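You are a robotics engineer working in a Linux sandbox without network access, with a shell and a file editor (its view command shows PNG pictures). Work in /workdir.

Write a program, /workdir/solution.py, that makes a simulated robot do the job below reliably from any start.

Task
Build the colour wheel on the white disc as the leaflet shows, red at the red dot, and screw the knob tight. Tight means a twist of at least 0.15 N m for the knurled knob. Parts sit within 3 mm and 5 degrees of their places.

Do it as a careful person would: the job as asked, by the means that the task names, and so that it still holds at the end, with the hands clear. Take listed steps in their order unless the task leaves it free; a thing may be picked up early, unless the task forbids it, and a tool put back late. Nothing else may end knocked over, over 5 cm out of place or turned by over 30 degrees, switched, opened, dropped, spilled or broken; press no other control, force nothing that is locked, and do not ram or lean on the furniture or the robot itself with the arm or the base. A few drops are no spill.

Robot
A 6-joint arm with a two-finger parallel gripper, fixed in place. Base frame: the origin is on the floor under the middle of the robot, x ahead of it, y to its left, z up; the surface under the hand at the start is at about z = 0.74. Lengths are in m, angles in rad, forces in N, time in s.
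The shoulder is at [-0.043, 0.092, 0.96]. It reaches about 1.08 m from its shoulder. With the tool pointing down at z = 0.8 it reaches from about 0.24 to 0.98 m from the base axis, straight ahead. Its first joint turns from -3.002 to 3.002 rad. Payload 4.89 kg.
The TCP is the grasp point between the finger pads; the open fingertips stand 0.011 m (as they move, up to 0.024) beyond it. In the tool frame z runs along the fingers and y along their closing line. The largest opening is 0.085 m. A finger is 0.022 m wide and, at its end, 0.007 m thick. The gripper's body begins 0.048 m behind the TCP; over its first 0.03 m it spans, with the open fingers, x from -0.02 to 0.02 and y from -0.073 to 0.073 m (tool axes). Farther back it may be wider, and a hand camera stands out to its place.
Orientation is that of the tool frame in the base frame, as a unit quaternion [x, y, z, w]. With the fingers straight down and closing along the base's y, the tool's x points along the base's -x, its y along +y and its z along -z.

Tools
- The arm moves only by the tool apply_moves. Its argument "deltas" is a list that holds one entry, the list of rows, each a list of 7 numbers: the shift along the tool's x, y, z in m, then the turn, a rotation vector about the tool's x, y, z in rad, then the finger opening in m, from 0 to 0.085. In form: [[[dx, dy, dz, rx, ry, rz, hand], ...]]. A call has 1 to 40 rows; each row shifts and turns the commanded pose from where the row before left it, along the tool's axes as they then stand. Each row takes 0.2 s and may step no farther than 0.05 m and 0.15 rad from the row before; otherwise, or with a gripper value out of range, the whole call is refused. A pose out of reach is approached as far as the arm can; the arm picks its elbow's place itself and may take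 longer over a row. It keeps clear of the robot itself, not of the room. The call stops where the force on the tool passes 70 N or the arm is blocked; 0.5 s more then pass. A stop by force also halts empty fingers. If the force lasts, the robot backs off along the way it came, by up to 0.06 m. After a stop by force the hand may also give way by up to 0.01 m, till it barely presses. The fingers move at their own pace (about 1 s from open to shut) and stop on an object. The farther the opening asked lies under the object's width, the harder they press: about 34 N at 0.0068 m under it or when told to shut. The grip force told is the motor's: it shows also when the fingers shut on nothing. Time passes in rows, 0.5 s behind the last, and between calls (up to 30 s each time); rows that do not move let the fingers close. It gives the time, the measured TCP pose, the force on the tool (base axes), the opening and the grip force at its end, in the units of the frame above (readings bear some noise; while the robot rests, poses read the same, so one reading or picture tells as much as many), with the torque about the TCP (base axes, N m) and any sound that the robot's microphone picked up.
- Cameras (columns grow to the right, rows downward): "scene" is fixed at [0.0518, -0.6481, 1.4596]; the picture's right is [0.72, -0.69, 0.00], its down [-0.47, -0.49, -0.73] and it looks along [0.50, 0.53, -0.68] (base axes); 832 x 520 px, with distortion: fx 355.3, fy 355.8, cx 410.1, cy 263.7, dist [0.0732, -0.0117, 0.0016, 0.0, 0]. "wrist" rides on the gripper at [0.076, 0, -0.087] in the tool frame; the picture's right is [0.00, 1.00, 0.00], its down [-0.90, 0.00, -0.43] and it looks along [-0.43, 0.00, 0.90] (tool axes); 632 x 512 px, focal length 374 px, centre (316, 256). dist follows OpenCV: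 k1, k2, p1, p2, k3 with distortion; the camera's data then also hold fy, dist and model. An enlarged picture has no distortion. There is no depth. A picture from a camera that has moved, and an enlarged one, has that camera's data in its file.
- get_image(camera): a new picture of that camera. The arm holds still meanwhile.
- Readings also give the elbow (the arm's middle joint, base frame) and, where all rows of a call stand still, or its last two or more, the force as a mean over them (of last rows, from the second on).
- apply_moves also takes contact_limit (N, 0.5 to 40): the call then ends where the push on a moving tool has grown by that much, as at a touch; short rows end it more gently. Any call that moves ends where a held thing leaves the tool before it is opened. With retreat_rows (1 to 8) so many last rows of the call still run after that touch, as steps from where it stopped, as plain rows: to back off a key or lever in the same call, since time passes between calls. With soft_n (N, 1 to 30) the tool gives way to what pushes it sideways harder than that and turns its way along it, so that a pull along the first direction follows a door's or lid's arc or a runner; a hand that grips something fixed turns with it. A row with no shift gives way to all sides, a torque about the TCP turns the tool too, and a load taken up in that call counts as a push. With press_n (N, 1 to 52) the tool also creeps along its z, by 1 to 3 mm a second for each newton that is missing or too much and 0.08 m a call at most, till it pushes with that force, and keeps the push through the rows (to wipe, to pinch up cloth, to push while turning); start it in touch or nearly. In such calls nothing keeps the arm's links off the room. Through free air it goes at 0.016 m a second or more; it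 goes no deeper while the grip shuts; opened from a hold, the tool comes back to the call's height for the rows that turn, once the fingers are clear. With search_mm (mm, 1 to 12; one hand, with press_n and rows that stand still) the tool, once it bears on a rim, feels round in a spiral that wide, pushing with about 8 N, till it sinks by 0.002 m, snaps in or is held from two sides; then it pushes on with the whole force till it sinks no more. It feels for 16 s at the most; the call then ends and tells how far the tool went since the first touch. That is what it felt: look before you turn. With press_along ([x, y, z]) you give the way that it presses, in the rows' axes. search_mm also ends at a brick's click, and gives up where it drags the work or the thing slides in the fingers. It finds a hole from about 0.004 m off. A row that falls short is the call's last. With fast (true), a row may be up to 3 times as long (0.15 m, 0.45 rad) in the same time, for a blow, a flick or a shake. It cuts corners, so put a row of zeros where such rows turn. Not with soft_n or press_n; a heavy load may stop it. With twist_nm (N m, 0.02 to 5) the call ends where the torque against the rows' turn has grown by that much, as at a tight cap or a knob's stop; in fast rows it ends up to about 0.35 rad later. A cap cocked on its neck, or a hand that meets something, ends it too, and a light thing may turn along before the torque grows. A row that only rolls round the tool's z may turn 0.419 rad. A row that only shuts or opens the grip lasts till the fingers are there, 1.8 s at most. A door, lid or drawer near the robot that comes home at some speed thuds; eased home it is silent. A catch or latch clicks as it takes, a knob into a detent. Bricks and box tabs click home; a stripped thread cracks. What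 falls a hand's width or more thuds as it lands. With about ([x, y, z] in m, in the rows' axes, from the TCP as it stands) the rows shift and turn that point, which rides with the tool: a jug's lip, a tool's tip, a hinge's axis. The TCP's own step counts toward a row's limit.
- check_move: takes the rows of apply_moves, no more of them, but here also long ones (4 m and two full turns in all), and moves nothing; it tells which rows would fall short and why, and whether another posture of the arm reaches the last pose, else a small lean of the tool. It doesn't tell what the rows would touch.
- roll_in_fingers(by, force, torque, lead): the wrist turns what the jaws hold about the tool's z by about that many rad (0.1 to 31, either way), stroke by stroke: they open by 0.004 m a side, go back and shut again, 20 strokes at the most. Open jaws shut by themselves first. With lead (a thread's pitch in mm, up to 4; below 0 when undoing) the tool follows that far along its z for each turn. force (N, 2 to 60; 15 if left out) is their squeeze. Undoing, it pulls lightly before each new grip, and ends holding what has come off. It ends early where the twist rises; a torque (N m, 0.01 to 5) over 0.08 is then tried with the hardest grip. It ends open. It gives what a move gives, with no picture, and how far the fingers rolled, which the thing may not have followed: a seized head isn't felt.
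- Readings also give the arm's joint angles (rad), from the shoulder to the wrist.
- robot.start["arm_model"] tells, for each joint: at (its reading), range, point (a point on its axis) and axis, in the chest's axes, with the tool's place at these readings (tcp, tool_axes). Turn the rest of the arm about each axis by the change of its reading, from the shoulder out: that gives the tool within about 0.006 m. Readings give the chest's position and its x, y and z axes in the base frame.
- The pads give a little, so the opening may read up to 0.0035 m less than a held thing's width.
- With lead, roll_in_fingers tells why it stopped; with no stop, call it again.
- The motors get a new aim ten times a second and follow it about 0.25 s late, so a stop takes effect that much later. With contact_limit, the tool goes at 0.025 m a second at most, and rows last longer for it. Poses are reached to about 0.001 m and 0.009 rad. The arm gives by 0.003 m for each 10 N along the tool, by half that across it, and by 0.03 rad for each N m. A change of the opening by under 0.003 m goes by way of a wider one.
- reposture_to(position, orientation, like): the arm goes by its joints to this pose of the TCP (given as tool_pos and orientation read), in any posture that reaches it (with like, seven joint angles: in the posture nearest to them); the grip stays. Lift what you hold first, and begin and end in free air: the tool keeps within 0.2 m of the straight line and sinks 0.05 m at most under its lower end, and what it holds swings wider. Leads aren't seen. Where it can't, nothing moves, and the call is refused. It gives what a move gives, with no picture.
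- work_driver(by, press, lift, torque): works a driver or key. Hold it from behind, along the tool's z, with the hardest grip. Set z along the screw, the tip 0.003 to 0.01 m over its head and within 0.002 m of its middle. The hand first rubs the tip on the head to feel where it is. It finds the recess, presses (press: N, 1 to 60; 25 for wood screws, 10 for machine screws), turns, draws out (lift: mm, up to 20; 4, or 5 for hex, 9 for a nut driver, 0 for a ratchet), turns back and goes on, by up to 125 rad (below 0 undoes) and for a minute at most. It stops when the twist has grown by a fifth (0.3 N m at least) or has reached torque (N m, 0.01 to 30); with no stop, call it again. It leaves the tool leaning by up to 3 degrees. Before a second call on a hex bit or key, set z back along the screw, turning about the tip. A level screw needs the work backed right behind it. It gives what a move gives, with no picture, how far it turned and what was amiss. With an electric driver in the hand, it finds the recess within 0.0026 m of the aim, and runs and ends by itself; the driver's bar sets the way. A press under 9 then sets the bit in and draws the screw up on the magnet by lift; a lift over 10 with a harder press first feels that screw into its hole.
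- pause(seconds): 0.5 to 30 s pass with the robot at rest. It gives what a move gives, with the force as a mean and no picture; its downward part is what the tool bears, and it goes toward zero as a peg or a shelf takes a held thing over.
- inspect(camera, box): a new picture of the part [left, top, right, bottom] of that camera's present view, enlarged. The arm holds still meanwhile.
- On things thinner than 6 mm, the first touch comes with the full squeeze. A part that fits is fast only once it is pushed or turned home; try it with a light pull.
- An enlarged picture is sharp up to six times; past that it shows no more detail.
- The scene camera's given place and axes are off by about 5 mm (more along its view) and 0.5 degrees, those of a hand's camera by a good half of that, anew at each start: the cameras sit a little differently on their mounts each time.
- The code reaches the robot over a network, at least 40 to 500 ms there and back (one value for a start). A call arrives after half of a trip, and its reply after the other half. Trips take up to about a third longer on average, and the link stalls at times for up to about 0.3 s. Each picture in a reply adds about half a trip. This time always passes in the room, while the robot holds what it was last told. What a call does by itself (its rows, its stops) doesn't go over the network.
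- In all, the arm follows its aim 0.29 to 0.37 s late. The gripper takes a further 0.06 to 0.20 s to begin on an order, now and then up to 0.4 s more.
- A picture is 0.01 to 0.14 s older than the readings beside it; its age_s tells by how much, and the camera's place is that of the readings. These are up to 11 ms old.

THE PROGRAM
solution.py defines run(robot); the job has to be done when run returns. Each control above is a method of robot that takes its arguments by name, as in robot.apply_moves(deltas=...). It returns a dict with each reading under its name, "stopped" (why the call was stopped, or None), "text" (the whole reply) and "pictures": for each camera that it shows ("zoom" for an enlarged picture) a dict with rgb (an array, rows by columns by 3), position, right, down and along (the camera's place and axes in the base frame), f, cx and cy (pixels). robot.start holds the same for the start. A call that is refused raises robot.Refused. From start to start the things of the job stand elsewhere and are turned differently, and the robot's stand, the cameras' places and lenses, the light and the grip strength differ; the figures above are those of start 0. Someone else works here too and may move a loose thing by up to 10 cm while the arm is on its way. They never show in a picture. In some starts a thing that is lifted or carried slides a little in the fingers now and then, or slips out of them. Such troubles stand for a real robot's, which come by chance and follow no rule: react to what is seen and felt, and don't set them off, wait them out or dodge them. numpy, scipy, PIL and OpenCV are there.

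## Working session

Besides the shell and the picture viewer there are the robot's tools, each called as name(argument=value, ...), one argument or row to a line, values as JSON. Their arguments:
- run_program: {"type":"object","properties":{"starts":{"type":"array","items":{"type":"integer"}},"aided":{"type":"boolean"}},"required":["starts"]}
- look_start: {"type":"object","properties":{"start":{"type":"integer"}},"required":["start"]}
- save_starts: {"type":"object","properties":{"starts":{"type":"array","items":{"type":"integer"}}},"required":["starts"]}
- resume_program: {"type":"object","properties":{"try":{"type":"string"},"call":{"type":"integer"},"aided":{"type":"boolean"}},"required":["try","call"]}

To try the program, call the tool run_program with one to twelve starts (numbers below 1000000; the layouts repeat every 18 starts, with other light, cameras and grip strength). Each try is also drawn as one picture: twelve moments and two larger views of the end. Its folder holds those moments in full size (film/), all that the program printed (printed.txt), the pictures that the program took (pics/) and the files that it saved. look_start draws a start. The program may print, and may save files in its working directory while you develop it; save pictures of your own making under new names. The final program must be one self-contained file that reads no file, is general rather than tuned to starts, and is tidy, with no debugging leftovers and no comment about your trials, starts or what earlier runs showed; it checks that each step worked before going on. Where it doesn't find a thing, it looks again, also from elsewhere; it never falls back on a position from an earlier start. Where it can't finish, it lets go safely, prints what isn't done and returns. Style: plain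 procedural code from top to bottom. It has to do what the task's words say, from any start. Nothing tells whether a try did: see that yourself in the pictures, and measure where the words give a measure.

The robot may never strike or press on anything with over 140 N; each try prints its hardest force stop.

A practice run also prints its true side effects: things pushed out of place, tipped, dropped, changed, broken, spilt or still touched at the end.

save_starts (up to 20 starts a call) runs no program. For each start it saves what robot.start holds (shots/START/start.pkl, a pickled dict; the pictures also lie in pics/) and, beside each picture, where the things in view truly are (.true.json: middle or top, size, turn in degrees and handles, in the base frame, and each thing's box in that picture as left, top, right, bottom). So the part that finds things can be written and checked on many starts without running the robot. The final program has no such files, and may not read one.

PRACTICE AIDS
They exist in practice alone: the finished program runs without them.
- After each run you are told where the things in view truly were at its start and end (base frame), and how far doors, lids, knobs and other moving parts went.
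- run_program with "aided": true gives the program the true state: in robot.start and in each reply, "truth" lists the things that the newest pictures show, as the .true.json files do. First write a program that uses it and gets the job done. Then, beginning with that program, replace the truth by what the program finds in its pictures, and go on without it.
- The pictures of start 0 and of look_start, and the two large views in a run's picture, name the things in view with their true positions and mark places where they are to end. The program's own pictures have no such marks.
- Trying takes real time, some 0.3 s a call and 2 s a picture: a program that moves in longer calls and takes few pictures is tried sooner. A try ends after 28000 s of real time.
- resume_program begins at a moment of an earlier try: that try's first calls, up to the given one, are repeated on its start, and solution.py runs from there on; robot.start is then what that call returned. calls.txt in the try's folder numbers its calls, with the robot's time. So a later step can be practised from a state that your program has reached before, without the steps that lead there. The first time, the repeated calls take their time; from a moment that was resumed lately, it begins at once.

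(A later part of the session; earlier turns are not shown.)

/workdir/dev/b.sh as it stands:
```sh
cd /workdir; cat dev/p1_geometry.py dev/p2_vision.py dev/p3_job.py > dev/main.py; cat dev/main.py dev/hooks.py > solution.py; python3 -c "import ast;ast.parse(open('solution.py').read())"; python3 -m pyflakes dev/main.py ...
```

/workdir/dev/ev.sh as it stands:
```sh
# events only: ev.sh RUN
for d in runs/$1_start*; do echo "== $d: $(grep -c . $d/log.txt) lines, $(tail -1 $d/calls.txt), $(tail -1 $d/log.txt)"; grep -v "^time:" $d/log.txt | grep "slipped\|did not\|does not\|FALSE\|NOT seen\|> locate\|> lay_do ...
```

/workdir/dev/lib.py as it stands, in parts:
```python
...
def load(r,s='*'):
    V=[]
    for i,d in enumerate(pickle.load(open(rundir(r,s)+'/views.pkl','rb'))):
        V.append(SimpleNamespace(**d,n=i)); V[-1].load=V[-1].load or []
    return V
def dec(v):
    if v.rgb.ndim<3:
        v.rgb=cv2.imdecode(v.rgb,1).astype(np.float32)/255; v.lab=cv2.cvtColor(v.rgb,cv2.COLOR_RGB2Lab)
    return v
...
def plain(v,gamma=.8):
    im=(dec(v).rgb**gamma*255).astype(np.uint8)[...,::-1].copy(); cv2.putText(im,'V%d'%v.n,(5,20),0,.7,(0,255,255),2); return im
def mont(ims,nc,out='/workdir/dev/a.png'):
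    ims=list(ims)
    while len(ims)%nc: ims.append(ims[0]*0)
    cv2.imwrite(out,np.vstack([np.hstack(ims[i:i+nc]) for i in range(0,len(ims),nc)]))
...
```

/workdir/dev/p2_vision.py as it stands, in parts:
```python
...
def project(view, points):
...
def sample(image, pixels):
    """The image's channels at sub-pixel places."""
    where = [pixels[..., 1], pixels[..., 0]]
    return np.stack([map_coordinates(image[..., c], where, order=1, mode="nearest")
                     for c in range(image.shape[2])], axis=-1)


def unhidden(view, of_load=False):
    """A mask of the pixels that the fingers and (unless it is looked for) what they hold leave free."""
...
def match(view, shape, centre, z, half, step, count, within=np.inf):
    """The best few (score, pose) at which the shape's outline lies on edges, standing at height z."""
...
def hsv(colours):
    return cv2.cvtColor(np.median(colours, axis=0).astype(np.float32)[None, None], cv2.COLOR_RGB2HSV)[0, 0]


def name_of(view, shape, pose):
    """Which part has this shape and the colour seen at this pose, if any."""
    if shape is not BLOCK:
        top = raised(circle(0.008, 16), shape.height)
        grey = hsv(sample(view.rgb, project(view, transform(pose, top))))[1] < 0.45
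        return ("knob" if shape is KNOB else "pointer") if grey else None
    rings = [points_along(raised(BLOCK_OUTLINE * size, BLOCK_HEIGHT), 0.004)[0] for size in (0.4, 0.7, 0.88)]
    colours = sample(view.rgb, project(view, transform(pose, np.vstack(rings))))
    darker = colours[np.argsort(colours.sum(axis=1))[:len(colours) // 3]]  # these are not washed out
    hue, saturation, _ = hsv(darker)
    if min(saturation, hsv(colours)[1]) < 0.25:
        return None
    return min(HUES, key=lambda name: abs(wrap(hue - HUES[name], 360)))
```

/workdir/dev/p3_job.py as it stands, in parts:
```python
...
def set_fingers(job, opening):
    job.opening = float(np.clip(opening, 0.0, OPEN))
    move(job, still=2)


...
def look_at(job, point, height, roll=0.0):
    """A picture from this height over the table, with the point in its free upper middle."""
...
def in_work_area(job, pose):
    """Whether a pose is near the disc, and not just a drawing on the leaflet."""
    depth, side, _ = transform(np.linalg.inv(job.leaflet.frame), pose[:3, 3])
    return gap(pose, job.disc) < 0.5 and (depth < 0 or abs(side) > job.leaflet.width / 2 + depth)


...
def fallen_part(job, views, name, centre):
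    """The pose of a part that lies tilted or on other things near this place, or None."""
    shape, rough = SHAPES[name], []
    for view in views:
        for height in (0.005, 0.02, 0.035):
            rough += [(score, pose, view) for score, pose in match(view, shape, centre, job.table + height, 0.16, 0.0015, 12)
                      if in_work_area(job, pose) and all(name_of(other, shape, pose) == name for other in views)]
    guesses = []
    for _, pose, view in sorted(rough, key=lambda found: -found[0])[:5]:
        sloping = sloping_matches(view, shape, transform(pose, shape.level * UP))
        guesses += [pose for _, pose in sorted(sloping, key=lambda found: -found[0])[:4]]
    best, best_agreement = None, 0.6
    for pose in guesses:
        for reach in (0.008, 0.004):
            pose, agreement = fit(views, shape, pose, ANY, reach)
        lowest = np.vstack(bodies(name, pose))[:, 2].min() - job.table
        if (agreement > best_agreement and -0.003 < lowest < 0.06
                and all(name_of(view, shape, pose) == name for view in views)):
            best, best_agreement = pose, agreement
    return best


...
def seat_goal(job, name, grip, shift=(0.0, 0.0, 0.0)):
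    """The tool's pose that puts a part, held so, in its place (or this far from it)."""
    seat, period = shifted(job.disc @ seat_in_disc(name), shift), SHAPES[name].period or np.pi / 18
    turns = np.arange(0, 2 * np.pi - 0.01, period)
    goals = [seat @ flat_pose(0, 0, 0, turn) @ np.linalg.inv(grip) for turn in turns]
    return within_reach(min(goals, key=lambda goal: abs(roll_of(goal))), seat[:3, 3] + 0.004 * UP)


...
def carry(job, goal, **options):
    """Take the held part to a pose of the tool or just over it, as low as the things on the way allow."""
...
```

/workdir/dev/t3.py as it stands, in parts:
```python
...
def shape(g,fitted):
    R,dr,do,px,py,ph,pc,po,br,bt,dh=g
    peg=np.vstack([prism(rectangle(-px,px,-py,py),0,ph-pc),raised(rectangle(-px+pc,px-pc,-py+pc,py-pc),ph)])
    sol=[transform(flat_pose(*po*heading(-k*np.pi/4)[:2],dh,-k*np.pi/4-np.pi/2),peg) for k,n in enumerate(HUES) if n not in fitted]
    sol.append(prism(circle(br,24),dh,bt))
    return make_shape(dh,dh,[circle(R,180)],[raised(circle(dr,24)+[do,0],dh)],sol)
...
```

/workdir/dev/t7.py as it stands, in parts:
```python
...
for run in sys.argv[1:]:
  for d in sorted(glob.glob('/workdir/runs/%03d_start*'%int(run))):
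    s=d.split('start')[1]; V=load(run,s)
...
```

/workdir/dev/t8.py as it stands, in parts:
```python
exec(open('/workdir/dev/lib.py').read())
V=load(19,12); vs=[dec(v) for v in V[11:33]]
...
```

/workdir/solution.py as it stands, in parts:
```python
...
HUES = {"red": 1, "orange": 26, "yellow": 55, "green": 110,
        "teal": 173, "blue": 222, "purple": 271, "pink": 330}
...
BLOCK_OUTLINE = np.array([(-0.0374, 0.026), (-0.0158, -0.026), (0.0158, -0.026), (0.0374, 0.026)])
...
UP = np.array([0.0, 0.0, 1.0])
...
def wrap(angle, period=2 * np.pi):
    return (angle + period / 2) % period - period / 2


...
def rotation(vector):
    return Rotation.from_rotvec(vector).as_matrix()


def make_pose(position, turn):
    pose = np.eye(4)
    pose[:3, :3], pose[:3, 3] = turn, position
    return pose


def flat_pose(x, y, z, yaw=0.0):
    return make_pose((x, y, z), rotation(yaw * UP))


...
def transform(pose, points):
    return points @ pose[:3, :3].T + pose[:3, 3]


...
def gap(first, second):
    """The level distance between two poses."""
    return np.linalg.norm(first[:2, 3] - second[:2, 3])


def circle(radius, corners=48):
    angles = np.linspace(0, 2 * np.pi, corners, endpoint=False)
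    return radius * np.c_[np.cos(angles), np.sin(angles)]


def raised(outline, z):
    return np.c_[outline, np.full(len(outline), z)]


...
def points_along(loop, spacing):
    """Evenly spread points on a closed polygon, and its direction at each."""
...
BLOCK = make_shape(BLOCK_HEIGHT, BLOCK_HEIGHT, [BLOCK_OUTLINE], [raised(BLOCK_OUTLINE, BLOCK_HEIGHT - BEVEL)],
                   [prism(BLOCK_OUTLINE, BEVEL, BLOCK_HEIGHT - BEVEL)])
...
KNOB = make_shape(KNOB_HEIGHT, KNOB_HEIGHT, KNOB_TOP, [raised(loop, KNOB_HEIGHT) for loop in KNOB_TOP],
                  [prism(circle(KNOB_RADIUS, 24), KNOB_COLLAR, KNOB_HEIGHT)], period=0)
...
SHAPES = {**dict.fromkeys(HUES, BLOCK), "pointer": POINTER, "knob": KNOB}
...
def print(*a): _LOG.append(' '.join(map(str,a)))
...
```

View /workdir/dev/a.png

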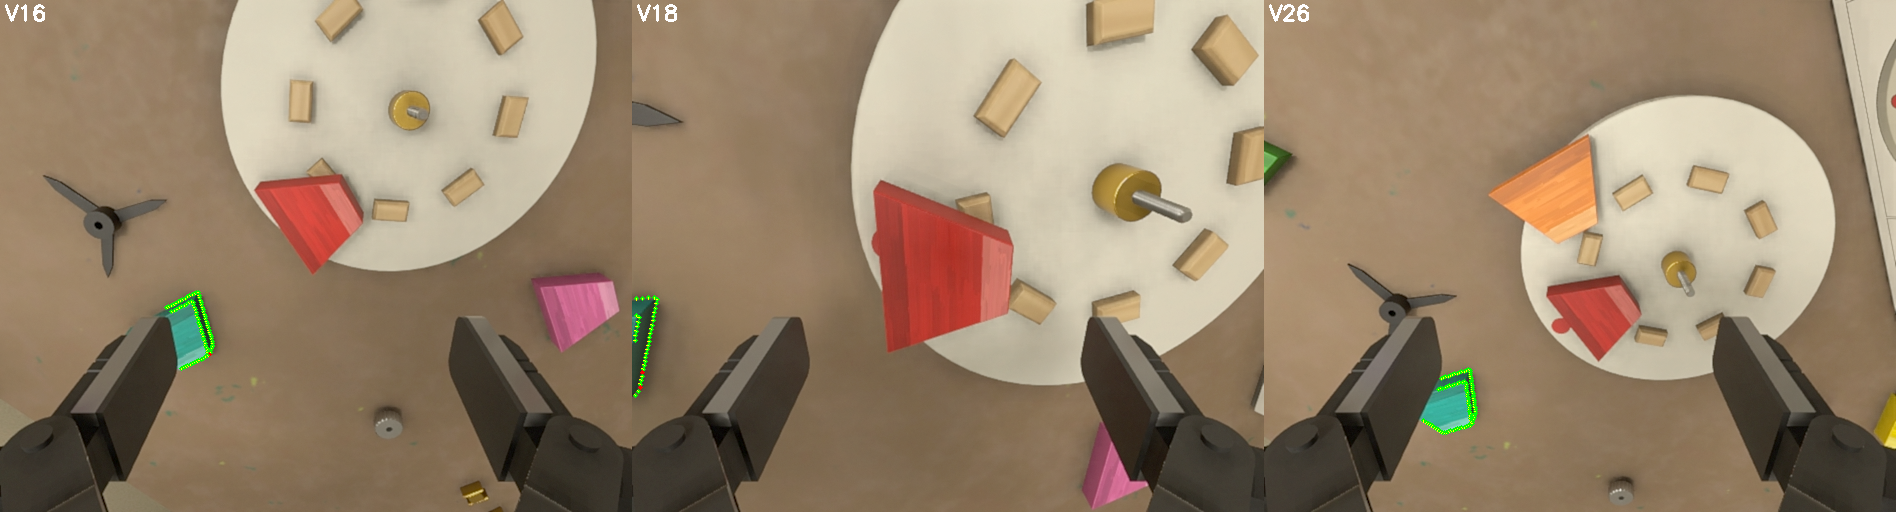

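```bash
cd /workdir; python3 - <<'E'
s=open('dev/p2_vision.py').read()
a=s.index('def name_of(')
s=s[:a]+'''def name_of(view, shape, pose):
    """Which part has this shape and the colour seen at this pose, if any."""
    rings = [BLOCK_OUTLINE * size for size in (0.4, 0.7, 0.88)] if shape is BLOCK else [circle(0.008, 16)]
    top = np.vstack([points_along(raised(ring, shape.height), 0.004)[0] for ring in rings])
    pixels = project(view, transform(pose, top))
    colours = sample(view.rgb, pixels)[sample(unhidden(view)[..., None], pixels)[:, 0] > 0]
    if len(colours) < 0.4 * len(top):
        return None
    if shape is not BLOCK:
        return ("knob" if shape is KNOB else "pointer") if hsv(colours)[1] < 0.45 else None
    darker = colours[np.argsort(colours.sum(axis=1))[:len(colours) // 3]]  # these are not washed out
    hue, saturation, _ = hsv(darker)
    if min(saturation, hsv(colours)[1]) < 0.25:
        return None
    return min(HUES, key=lambda name: abs(wrap(hue - HUES[name], 360)))
'''
open('dev/p2_vision.py','w').write(s)
s=open('dev/p3_job.py').read()
old=s[s.index('    shape, rough = SHAPES[name], []'):s.index('    guesses = []')]
new='''    shape, rough = SHAPES[name], []

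    def plausible(pose):
        return in_work_area(job, pose) and sum(name_of(view, shape, pose) == name for view in views) >= 2

    for view, height in product(views, (0.005, 0.02, 0.035)):
        found = match(view, shape, centre, job.table + height, 0.16, 0.0015, 12)
        rough += [(score, pose, view) for score, pose in found if plausible(pose)]
'''
s=s.replace(old,new)
s=s.replace('''        if (agreement > best_agreement and -0.003 < lowest < 0.06
                and all(name_of(view, shape, pose) == name for view in views)):''','''        if agreement > best_agreement and -0.003 < lowest < 0.06 and plausible(pose):''')
open('dev/p3_job.py','w').write(s)
E
cat > dev/drop.py <<'E'

# ======== development: drop each part during its carry
_dropped={}
_rng=np.random.default_rng()
_bts=bring_to_seat
def bring_to_seat(job,name,height):
    if _dropped.get(name,0)>=_N.get(name,_N['*']): return _bts(job,name,height)
    _dropped[name]=_dropped.get(name,0)+1
    mv=globals()['move']; real=job.robot
    def fake_move(job,*targets,step=0.04,**k):
        if step!=0.03: return mv(job,*targets,step=step,**k)
        lo,hi=_R.get(name,_R['*'])
        ok=[n for n,w in enumerate(targets) if lo<gap(w,job.disc)<hi] or [0]
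        i=_rng.choice(ok); hold=job.opening
        class Fake:
            def apply_moves(self,deltas,**k):
                rows=[list(r) for r in deltas[0]]; p=job.aim.copy(); n0=len(rows)-1
                for n,r in enumerate(rows):
                    p=p@make_pose(r[:3],rotation(r[3:6]))
                    if gap(p,targets[i])<.002: n0=n; break
                rows=rows[:n0+3]
                for r in rows[max(0,n0-1):]: r[6]=job.held_width+.02
                return real.apply_moves(deltas=[rows])
        job.robot=Fake(); mv(job,*targets[:38],step=.03); job.robot=real; job.aim=job.tool
        raise StopIteration
    globals()['move']=fake_move
    try: carry(job,seat_goal(job,name,job.grip,height*UP))
    except StopIteration: pass
    globals()['move']=mv
    if not job.holding: return
    job.opening=job.held_width+.02; set_fingers(job,job.opening)
    z=(job.tool@job.grip)[2,3]-job.table
    h,job.holding=job.holding,None
    v=look_at(job,job.tool[:3,3],.3); r=real.get_image(camera='wrist'); job.holding=h
    for t in r.get('truth',[]):
        if name in t['name'].split(): print('DROP',name,'V%d'%v.n,'from %.0f'%(z*1000),'r=%.0f'%(1000*np.hypot(*(np.array(t['centre'][:2])-job.disc[:2,3]))),t['centre'],'tilt',t['tilt'],t['foot_top_z']); job.grip=np.linalg.inv(job.tool)@flat_pose(*t['centre'])@flat_pose(*_rng.normal(0,.02,2),0); _T[0]=t
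    job.opening=0.0
    job.width=0.0
    if _T[0] and _T[0]['tilt']>70 and _STOP: raise RuntimeError('flipped')
_T=[None]; _STOP=True
E
sh dev/b.sh; cat dev/drop.py >> solution.py; echo "_N={'*':1,'pointer':2,'knob':2}; _R={'*':(.09,.16),'pointer':(0,.2),'knob':(0,.2)}" >> solution.py
```

```text
(no output)
```

run_program(
  starts=[0,11,12],
  aided=true,
)

```text
start 0: the program ran to its end; ended at 741 s after 378 calls; force stops 0; side effects: none; picture: runs/020_start0/film.png
truly, at the start (base frame, m): wheel disc middle [0.7, 0.375, 0.773], turned -45.0 degrees; red colour block middle [0.504, 0.168, 0.748], turned 89.0 degrees; orange colour block middle [0.457, 0.469, 0.748], turned -99.0 degrees; yellow colour block middle [0.896, 0.26, 0.748], turned -172.0 degrees; green colour block middle [0.375, 0.538, 0.748], turned 73.0 degrees; teal colour block middle [0.737, 0.152, 0.748], turned 7.0 degrees; blue colour block middle [0.568, 0.614, 0.748], turned -138.0 degrees; purple colour block middle [0.61, 0.516, 0.748], turned -124.0 degrees; pink colour block middle [0.843, 0.087, 0.748], turned -59.0 degrees; three-armed pointer middle [0.455, 0.277, 0.747], turned 49.0 degrees; knurled knob middle [0.618, 0.239, 0.748], turned 113.0 degrees
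truly, at the end (base frame, m): wheel disc middle [0.7, 0.375, 0.773], turned -45.0 degrees; red colour block middle [0.653, 0.329, 0.77], turned 135.0 degrees; orange colour block middle [0.634, 0.375, 0.77], turned 90.0 degrees; yellow colour block middle [0.653, 0.422, 0.77], turned 45.0 degrees; green colour block middle [0.7, 0.441, 0.77], turned 0.0 degrees; teal colour block middle [0.746, 0.422, 0.77], turned -44.0 degrees; blue colour block middle [0.766, 0.375, 0.77], turned -90.0 degrees; purple colour block middle [0.747, 0.329, 0.77], turned -135.0 degrees; pink colour block middle [0.736, 0.238, 0.766], turned -160.0 degrees; three-armed pointer middle [0.455, 0.277, 0.747], turned 49.0 degrees; knurled knob middle [0.618, 0.239, 0.748], turned 113.0 degrees; leaflet middle [0.923, 0.489, 0.873], turned -46.0 degrees; pressure block middle [0.94, 0.029, 0.747], turned -41.0 degrees; thumb nut middle [0.99, 0.078, 0.748], turned -45.0 degrees; brass spacer middle [0.894, -0.017, 0.746], turned -50.0 degrees
['stopped: flipped; not done: pink, pointer, knob']

start 11: the program ran to its end; ended at 101 s after 43 calls; force stops 0; side effects: none; picture: runs/020_start11/film.png
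truly, at the start (base frame, m): wheel disc middle [0.691, -0.183, 0.773], turned -91.0 degrees; red colour block middle [0.597, -0.364, 0.748], turned -97.0 degrees; orange colour block middle [0.767, -0.001, 0.748], turned -127.0 degrees; yellow colour block middle [0.592, -0.515, 0.748], turned -32.0 degrees; green colour block middle [0.488, 0.028, 0.748], turned -123.0 degrees; teal colour block middle [0.416, -0.166, 0.748], turned 83.0 degrees; blue colour block middle [0.727, 0.125, 0.748], turned -29.0 degrees; purple colour block middle [0.606, -0.001, 0.748], turned -73.0 degrees; pink colour block middle [0.69, -0.413, 0.748], turned -78.0 degrees; three-armed pointer middle [0.505, -0.205, 0.747], turned 90.0 degrees; knurled knob middle [0.468, -0.358, 0.748], turned -176.0 degrees
truly, at the end (base frame, m): wheel disc middle [0.691, -0.183, 0.773], turned -91.0 degrees; red colour block middle [0.579, -0.265, 0.764], turned -50.0 degrees; orange colour block middle [0.767, -0.001, 0.748], turned -127.0 degrees; yellow colour block middle [0.592, -0.515, 0.748], turned -32.0 degrees; green colour block middle [0.488, 0.028, 0.748], turned -123.0 degrees; teal colour block middle [0.416, -0.166, 0.748], turned 83.0 degrees; blue colour block middle [0.727, 0.125, 0.748], turned -29.0 degrees; purple colour block middle [0.606, -0.001, 0.748], turned -73.0 degrees; pink colour block middle [0.69, -0.413, 0.748], turned -78.0 degrees; three-armed pointer middle [0.505, -0.205, 0.747], turned 90.0 degrees; knurled knob middle [0.468, -0.358, 0.748], turned -176.0 degrees; leaflet middle [0.929, -0.18, 0.873], turned -90.0 degrees; pressure block middle [0.585, -0.595, 0.747], turned -86.0 degrees; thumb nut middle [0.655, -0.595, 0.748], turned -90.0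 degrees; brass spacer middle [0.52, -0.595, 0.746], turned -95.0 degrees
['stopped: flipped; not done: red, orange, yellow, green, teal, blue, purple, pink, pointer, knob']

start 12: the program ran to its end; ended at 976 s after 509 calls; force stops 0; side effects: none; picture: runs/020_start12/film.png
truly, at the start (base frame, m): wheel disc middle [0.347, 0.719, 0.773], turned 4.0 degrees; red colour block middle [0.522, 0.543, 0.748], turned 72.0 degrees; orange colour block middle [0.151, 0.667, 0.748], turned -15.0 degrees; yellow colour block middle [0.638, 0.852, 0.748], turned 40.0 degrees; green colour block middle [0.127, 0.475, 0.748], turned 32.0 degrees; teal colour block middle [0.388, 0.465, 0.748], turned 81.0 degrees; blue colour block middle [0.062, 0.878, 0.748], turned -80.0 degrees; purple colour block middle [0.017, 0.616, 0.748], turned 92.0 degrees; pink colour block middle [0.568, 0.756, 0.748], turned 171.0 degrees; three-armed pointer middle [0.266, 0.495, 0.747], turned -80.0 degrees; knurled knob middle [0.589, 0.554, 0.748], turned -5.0 degrees
truly, at the end (base frame, m): wheel disc middle [0.347, 0.719, 0.773], turned 4.0 degrees; red colour block middle [0.351, 0.654, 0.77], turned -176.0 degrees; orange colour block middle [0.303, 0.67, 0.77], turned 139.0 degrees; yellow colour block middle [0.281, 0.715, 0.77], turned 94.0 degrees; green colour block middle [0.297, 0.763, 0.77], turned 49.0 degrees; teal colour block middle [0.342, 0.785, 0.77], turned 4.0 degrees; blue colour block middle [0.39, 0.769, 0.77], turned -41.0 degrees; purple colour block middle [0.413, 0.724, 0.77], turned -86.0 degrees; pink colour block middle [0.396, 0.676, 0.77], turned -131.0 degrees; three-armed pointer middle [0.335, 0.725,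 0.786], turned -117.0 degrees; knurled knob middle [0.519, 0.616, 0.754], turned 27.0 degrees; pressure block middle [0.745, 0.635, 0.747], turned 4.0 degrees; brass spacer middle [0.745, 0.57, 0.746], turned -5.0 degrees; thumb nut middle [0.745, 0.705, 0.748], turned 0.0 degrees; leaflet middle [0.345, 0.965, 0.873], turned -1.0 degrees; pressure block middle [0.805, 0.635, 0.747], turned -4.0 degrees
['stopped: flipped; not done: knob']
```

```bash
cd /workdir; for s in 0 11 12; do echo == $s; grep "DROP\|fallen\|did not\|does not\|FALSE" runs/020_start$s/log.txt | cut -c1-130; done; cat > dev/t9.py <<'E'
exec(open('/workdir/dev/lib.py').read())
import re
run=int(sys.argv[1]); ims=[]
for d in sorted(glob.glob('/workdir/runs/%03d_start*'%run)):
    V=load(run,d.split('start')[1])
    for l in open(d+'/log.txt'):
        m=re.match(r'DROP (\w+) V(\d+).*(\[[^\]]*\]) tilt (\d+)',l)
        if m:
            v=dec(V[int(m[2])]); c=project(v,np.array(eval(m[3])))
            im=cv2.resize(cv2.getRectSubPix(plain(v),(190,160),tuple(c.tolist())),None,fx=1.6,fy=1.6,interpolation=cv2.INTER_CUBIC)
            cv2.putText(im,'%s %s %s t%s'%(d.split('start')[1],m[1],m[2],m[4]),(5,18),0,.55,(255,0,0),2); ims.append(im)
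mont(ims,6)
E
python3 dev/t9.py 20
```

```text
== 0
DROP red V12 from 41 r=183 [0.573, 0.243, 0.748] tilt 0 [0.74, 0.756]
    hover FALSE None <36.7 -38.7 203.9 y-164.9 t0.3>
DROP orange V20 from 41 r=162 [0.544, 0.421, 0.748] tilt 0 [0.74, 0.756]
    hover FALSE None <7.4 32.8 204.7 y-153.0 t0.1>
DROP yellow V26 from 41 r=144 [0.822, 0.299, 0.757] tilt 24 [0.732, 0.783]
    hover FALSE None <-65.8 -45.9 195.5 y-164.8 t0.3>
    fallen_part (yellow) = <818.7 300.7 751.1 y124.3 t24.2>
DROP green V36 from 46 r=173 [0.56, 0.478, 0.748] tilt 0 [0.74, 0.756]
    hover FALSE None <49.5 41.4 205.4 y-151.8 t0.1>
DROP teal V42 from 41 r=183 [0.739, 0.196, 0.748] tilt 0 [0.74, 0.756]
    hover FALSE None <19.7 -55.0 204.8 y-169.2 t0.5>
DROP blue V48 from 47 r=165 [0.664, 0.536, 0.759] tilt 28 [0.731, 0.786]
    hover FALSE None <-8.4 101.3 194.6 y-153.3 t0.3>
    fallen_part (blue) = <661.9 532.4 752.2 y-149.7 t27.6>
DROP purple V58 from 61 r=152 [0.614, 0.501, 0.748] tilt 0 [0.74, 0.756]
    hover FALSE None <-6.3 71.1 204.9 y-153.9 t0.3>
DROP pink V66 from 49 r=142 [0.736, 0.238, 0.766] tilt 90 [0.74, 0.792]
== 11
DROP red V12 from 41 r=139 [0.579, -0.265, 0.764] tilt 90 [0.72, 0.809]
== 12
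DROP red V12 from 40 r=177 [0.458, 0.582, 0.748] tilt 0 [0.74, 0.756]
    hover FALSE None <-15.3 -47.2 206.1 y-131.6 t0.1>
DROP orange V18 from 47 r=130 [0.227, 0.669, 0.764] tilt 23 [0.74, 0.789]
    hover FALSE None <-5.5 34.4 187.2 y-117.5 t0.3>
    fallen_part (orange) = <230.1 669.6 757.5 y69.3 t23.5>
DROP yellow V30 from 46 r=157 [0.497, 0.673, 0.748] tilt 0 [0.74, 0.756]
    hover FALSE None <-36.6 -63.6 203.5 y-128.6 t0.3>
DROP green V38 from 47 r=159 [0.218, 0.627, 0.748] tilt 0 [0.74, 0.756]
    hover FALSE None <37.8 25.6 206.2 y-116.4 t0.2>
DROP teal V44 from 62 r=152 [0.369, 0.569, 0.756] tilt 21 [0.733, 0.78]
    hover FALSE None <36.5 -15.8 195.4 y-126.4 t0.6>
    fallen_part (teal) = <369.5 571.6 749.4 y48.6 t21.1>
DROP blue V54 from 49 r=132 [0.255, 0.815, 0.76] tilt 35 [0.729, 0.792]
    hover FALSE None <6.8 78.8 191.5 y-118.5 t0.1>
    fallen_part (blue) = <257.6 812.2 754.3 y-74.9 t34.3>
DROP purple V64 from 46 r=155 [0.199, 0.674, 0.748] tilt 0 [0.74, 0.756]
    hover FALSE None <40.9 27.0 205.5 y-117.1 t0.5>
DROP pink V70 from 48 r=157 [0.504, 0.724, 0.748] tilt 0 [0.74, 0.756]
    hover FALSE None <-73.3 -25.8 205.5 y-128.8 t0.3>
DROP pointer V76 from 47 r=216 [0.27, 0.518, 0.747] tilt 0 [0.74, 0.754]
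    hover FALSE None <91.7 -15.7 203.3 y-125.0 t0.1>
DROP pointer V79 from 50 r=156 [0.289, 0.574, 0.747] tilt 0 [0.74, 0.754]
    hover FALSE None <63.3 18.2 205.6 y-123.7 t0.3>
DROP knob V85 from 27 r=201 [0.519, 0.616, 0.754] tilt 90 [0.735, 0.773]
```

View /workdir/dev/a.png

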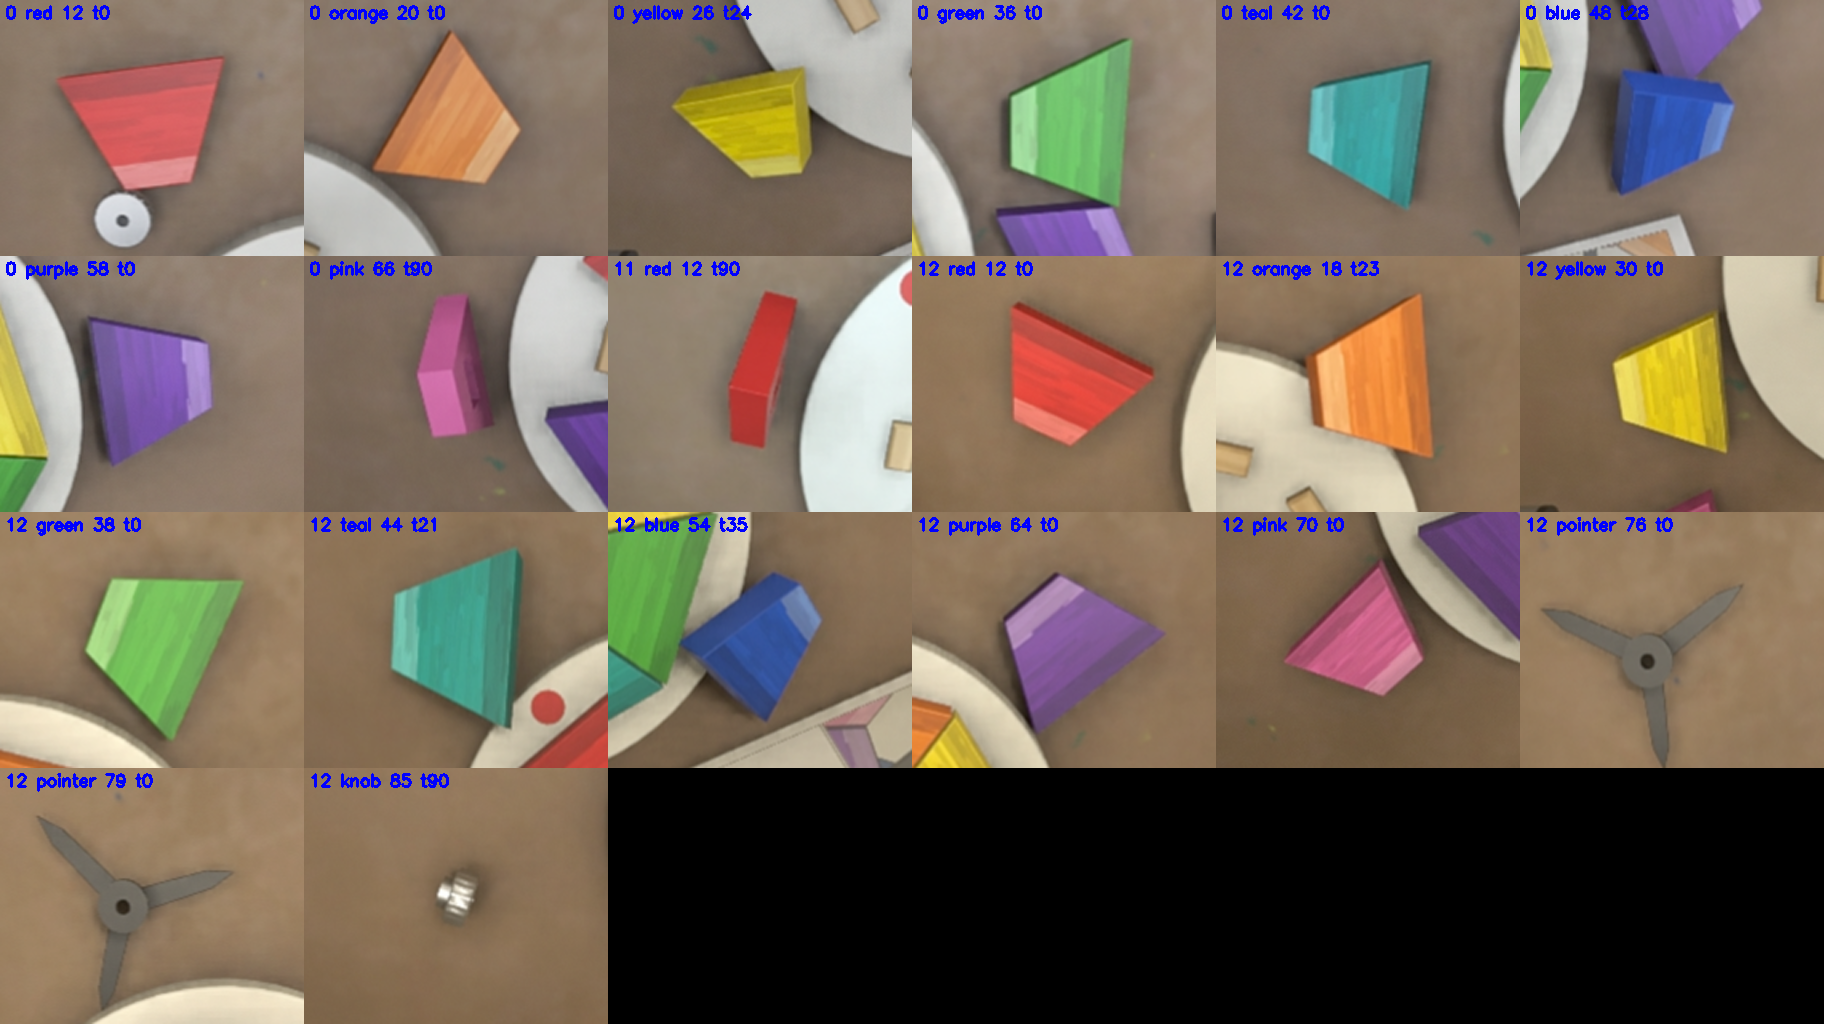

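```bash
cd /workdir; sh dev/b.sh; ls runs/020_start0; cat > dev/end.py <<'E'
# end state from the last truth of aided runs
import pickle,glob,sys,numpy as np
from types import SimpleNamespace
N="red orange yellow green teal blue purple pink".split()
w=lambda a,p=360:(a+p/2)%p-p/2
for d in sorted(glob.glob('/workdir/runs/%03d_start*'%int(sys.argv[1]))):
    V=pickle.load(open(d+'/views.pkl','rb')); T={}
    for v in V:
        for t in v['truth'] or []: T[t['name']]=t
    D=T['wheel disc']; e=[];a=[];z=[]
    for k,n in enumerate(N):
        t=T[n+' colour block']; an=np.radians(D['yaw']-90-45*k)
        e.append(1000*np.hypot(t['centre'][0]-D['centre'][0]-.066*np.cos(an),t['centre'][1]-D['centre'][1]-.066*np.sin(an))); a.append(abs(w(t['yaw']-D['yaw']-180+45*k))); z.append(t['centre'][2])
    P=T['three-armed pointer']; K=T['knurled knob']
    print(d.split('/')[-1],'blocks %.1fmm %.0fdeg z %.3f-%.3f'%(max(e),max(a),min(z),max(z)),'pointer %.0fdeg z %.3f'%(w(P['yaw']-D['yaw'],120),P['centre'][2]),'knob z %.3f'%K['centre'][2],open(d+'/log.txt').read().split('\n')[-3][:60])
E
python3 dev/end.py 18
```

```text
calls.txt
film
film.png
log.txt
pics
printed.txt
solution.py
views.pkl
018_start10 blocks 1.0mm 0deg z 0.770-0.770 pointer 0deg z 0.786 knob z 0.801 the wheel is built and the knob is tight
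018_start11 blocks 189.9mm 148deg z 0.748-0.776 pointer -59deg z 0.747 knob z 0.748 stopped: the purple part could not be put in its place; not 
018_start12 blocks 410.2mm 178deg z 0.748-0.748 pointer 36deg z 0.747 knob z 0.748 stopped: the leaflet was not found; not done: red, orange, y
018_start13 blocks 1.0mm 0deg z 0.770-0.770 pointer 0deg z 0.786 knob z 0.801 the wheel is built and the knob is tight
018_start14 blocks 1.0mm 1deg z 0.770-0.770 pointer -1deg z 0.786 knob z 0.801 the wheel is built and the knob is tight
018_start15 blocks 1.2mm 1deg z 0.770-0.770 pointer 0deg z 0.786 knob z 0.801 the wheel is built and the knob is tight
018_start16 blocks 0.8mm 0deg z 0.770-0.770 pointer -1deg z 0.786 knob z 0.801 the wheel is built and the knob is tight
018_start17 blocks 1.0mm 1deg z 0.770-0.770 pointer 0deg z 0.786 knob z 0.801 the wheel is built and the knob is tight
018_start9 blocks 1.1mm 1deg z 0.770-0.770 pointer 0deg z 0.786 knob z 0.801 the wheel is built and the knob is tight
```

run_program(
  starts=[108,109,110,111,112,113,114,115,116],
  aided=true,
)

```text
start 108: the simulator could not run this start; take another

start 109: the simulator could not run this start; take another

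start 110: the simulator could not run this start; take another

start 111: the simulator could not run this start; take another

start 112: the simulator could not run this start; take another

start 113: the simulator could not run this start; take another

start 114: the simulator could not run this start; take another

start 115: the simulator could not run this start; take another

start 116: the simulator could not run this start; take another
```

```bash
cd /workdir; df -h /workdir /tmp | cat; free -m; ls runs | tail -5; du -sh runs shots; wc -l solution.py; python3 -c "import solution; print('imports')"; ps aux --sort=-%mem | head -5 | cut -c1-150
```

```text
Filesystem      Size  Used Avail Use% Mounted on
/dev/vda        252G  3.1G   79G   4% /
/dev/vda        252G  3.1G   79G   4% /
               total        used        free      shared  buff/cache   available
Mem:            3987         342        3322          13         547        3644
Swap:              0           0           0
019_start11
019_start12
020_start0
020_start11
020_start12
1.4G	runs
241M	shots
1178 solution.py
imports
USER       PID %CPU %MEM    VSZ   RSS TTY      STAT START   TIME COMMAND
root         1  0.3  0.3  63556 12276 ?        S<Ll 17:11   0:36 /process_api --firecracker-init --addr 0.0.0.0:2024 --max-ws-buffer-size 32768 --bloc
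agent      438  0.0  0.1   6152  5176 ?        Ss   17:11   0:00 bash /dev/fd/3
agent     4938  0.0  0.1   7112  4192 ?        R    20:25   0:00 ps aux --sort=-%mem
```

run_program(
  starts=[18],
  aided=true,
)

```text
start 18: the program ran to its end; ended at 712 s after 264 calls; force stops 0; side effects: none; picture: runs/022_start18/film.png
truly, at the start (base frame, m): wheel disc middle [0.7, 0.375, 0.773], turned -45.0 degrees; red colour block middle [0.504, 0.168, 0.748], turned 89.0 degrees; orange colour block middle [0.457, 0.469, 0.748], turned -99.0 degrees; yellow colour block middle [0.896, 0.26, 0.748], turned -172.0 degrees; green colour block middle [0.375, 0.538, 0.748], turned 73.0 degrees; teal colour block middle [0.738, 0.151, 0.748], turned 7.0 degrees; blue colour block middle [0.568, 0.614, 0.748], turned -138.0 degrees; purple colour block middle [0.61, 0.515, 0.748], turned -124.0 degrees; pink colour block middle [0.843, 0.087, 0.748], turned -59.0 degrees; three-armed pointer middle [0.455, 0.277, 0.747], turned 49.0 degrees; knurled knob middle [0.618, 0.239, 0.748], turned 113.0 degrees
truly, at the end (base frame, m): wheel disc middle [0.699, 0.375, 0.773], turned -45.0 degrees; red colour block middle [0.652, 0.329, 0.77], turned 135.0 degrees; orange colour block middle [0.633, 0.375, 0.77], turned 90.0 degrees; yellow colour block middle [0.652, 0.422, 0.77], turned 45.0 degrees; green colour block middle [0.699, 0.441, 0.77], turned 0.0 degrees; teal colour block middle [0.745, 0.422, 0.77], turned -45.0 degrees; blue colour block middle [0.765, 0.375, 0.77], turned -90.0 degrees; purple colour block middle [0.745, 0.329, 0.77], turned -135.0 degrees; pink colour block middle [0.699, 0.309, 0.77], turned -180.0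 degrees; three-armed pointer middle [0.689, 0.366, 0.786], turned -45.0 degrees; knurled knob middle [0.699, 0.375, 0.801], turned 71.0 degrees; leaflet middle [0.923, 0.488, 0.873], turned -46.0 degrees
['the wheel is built and the knob is tight']
```

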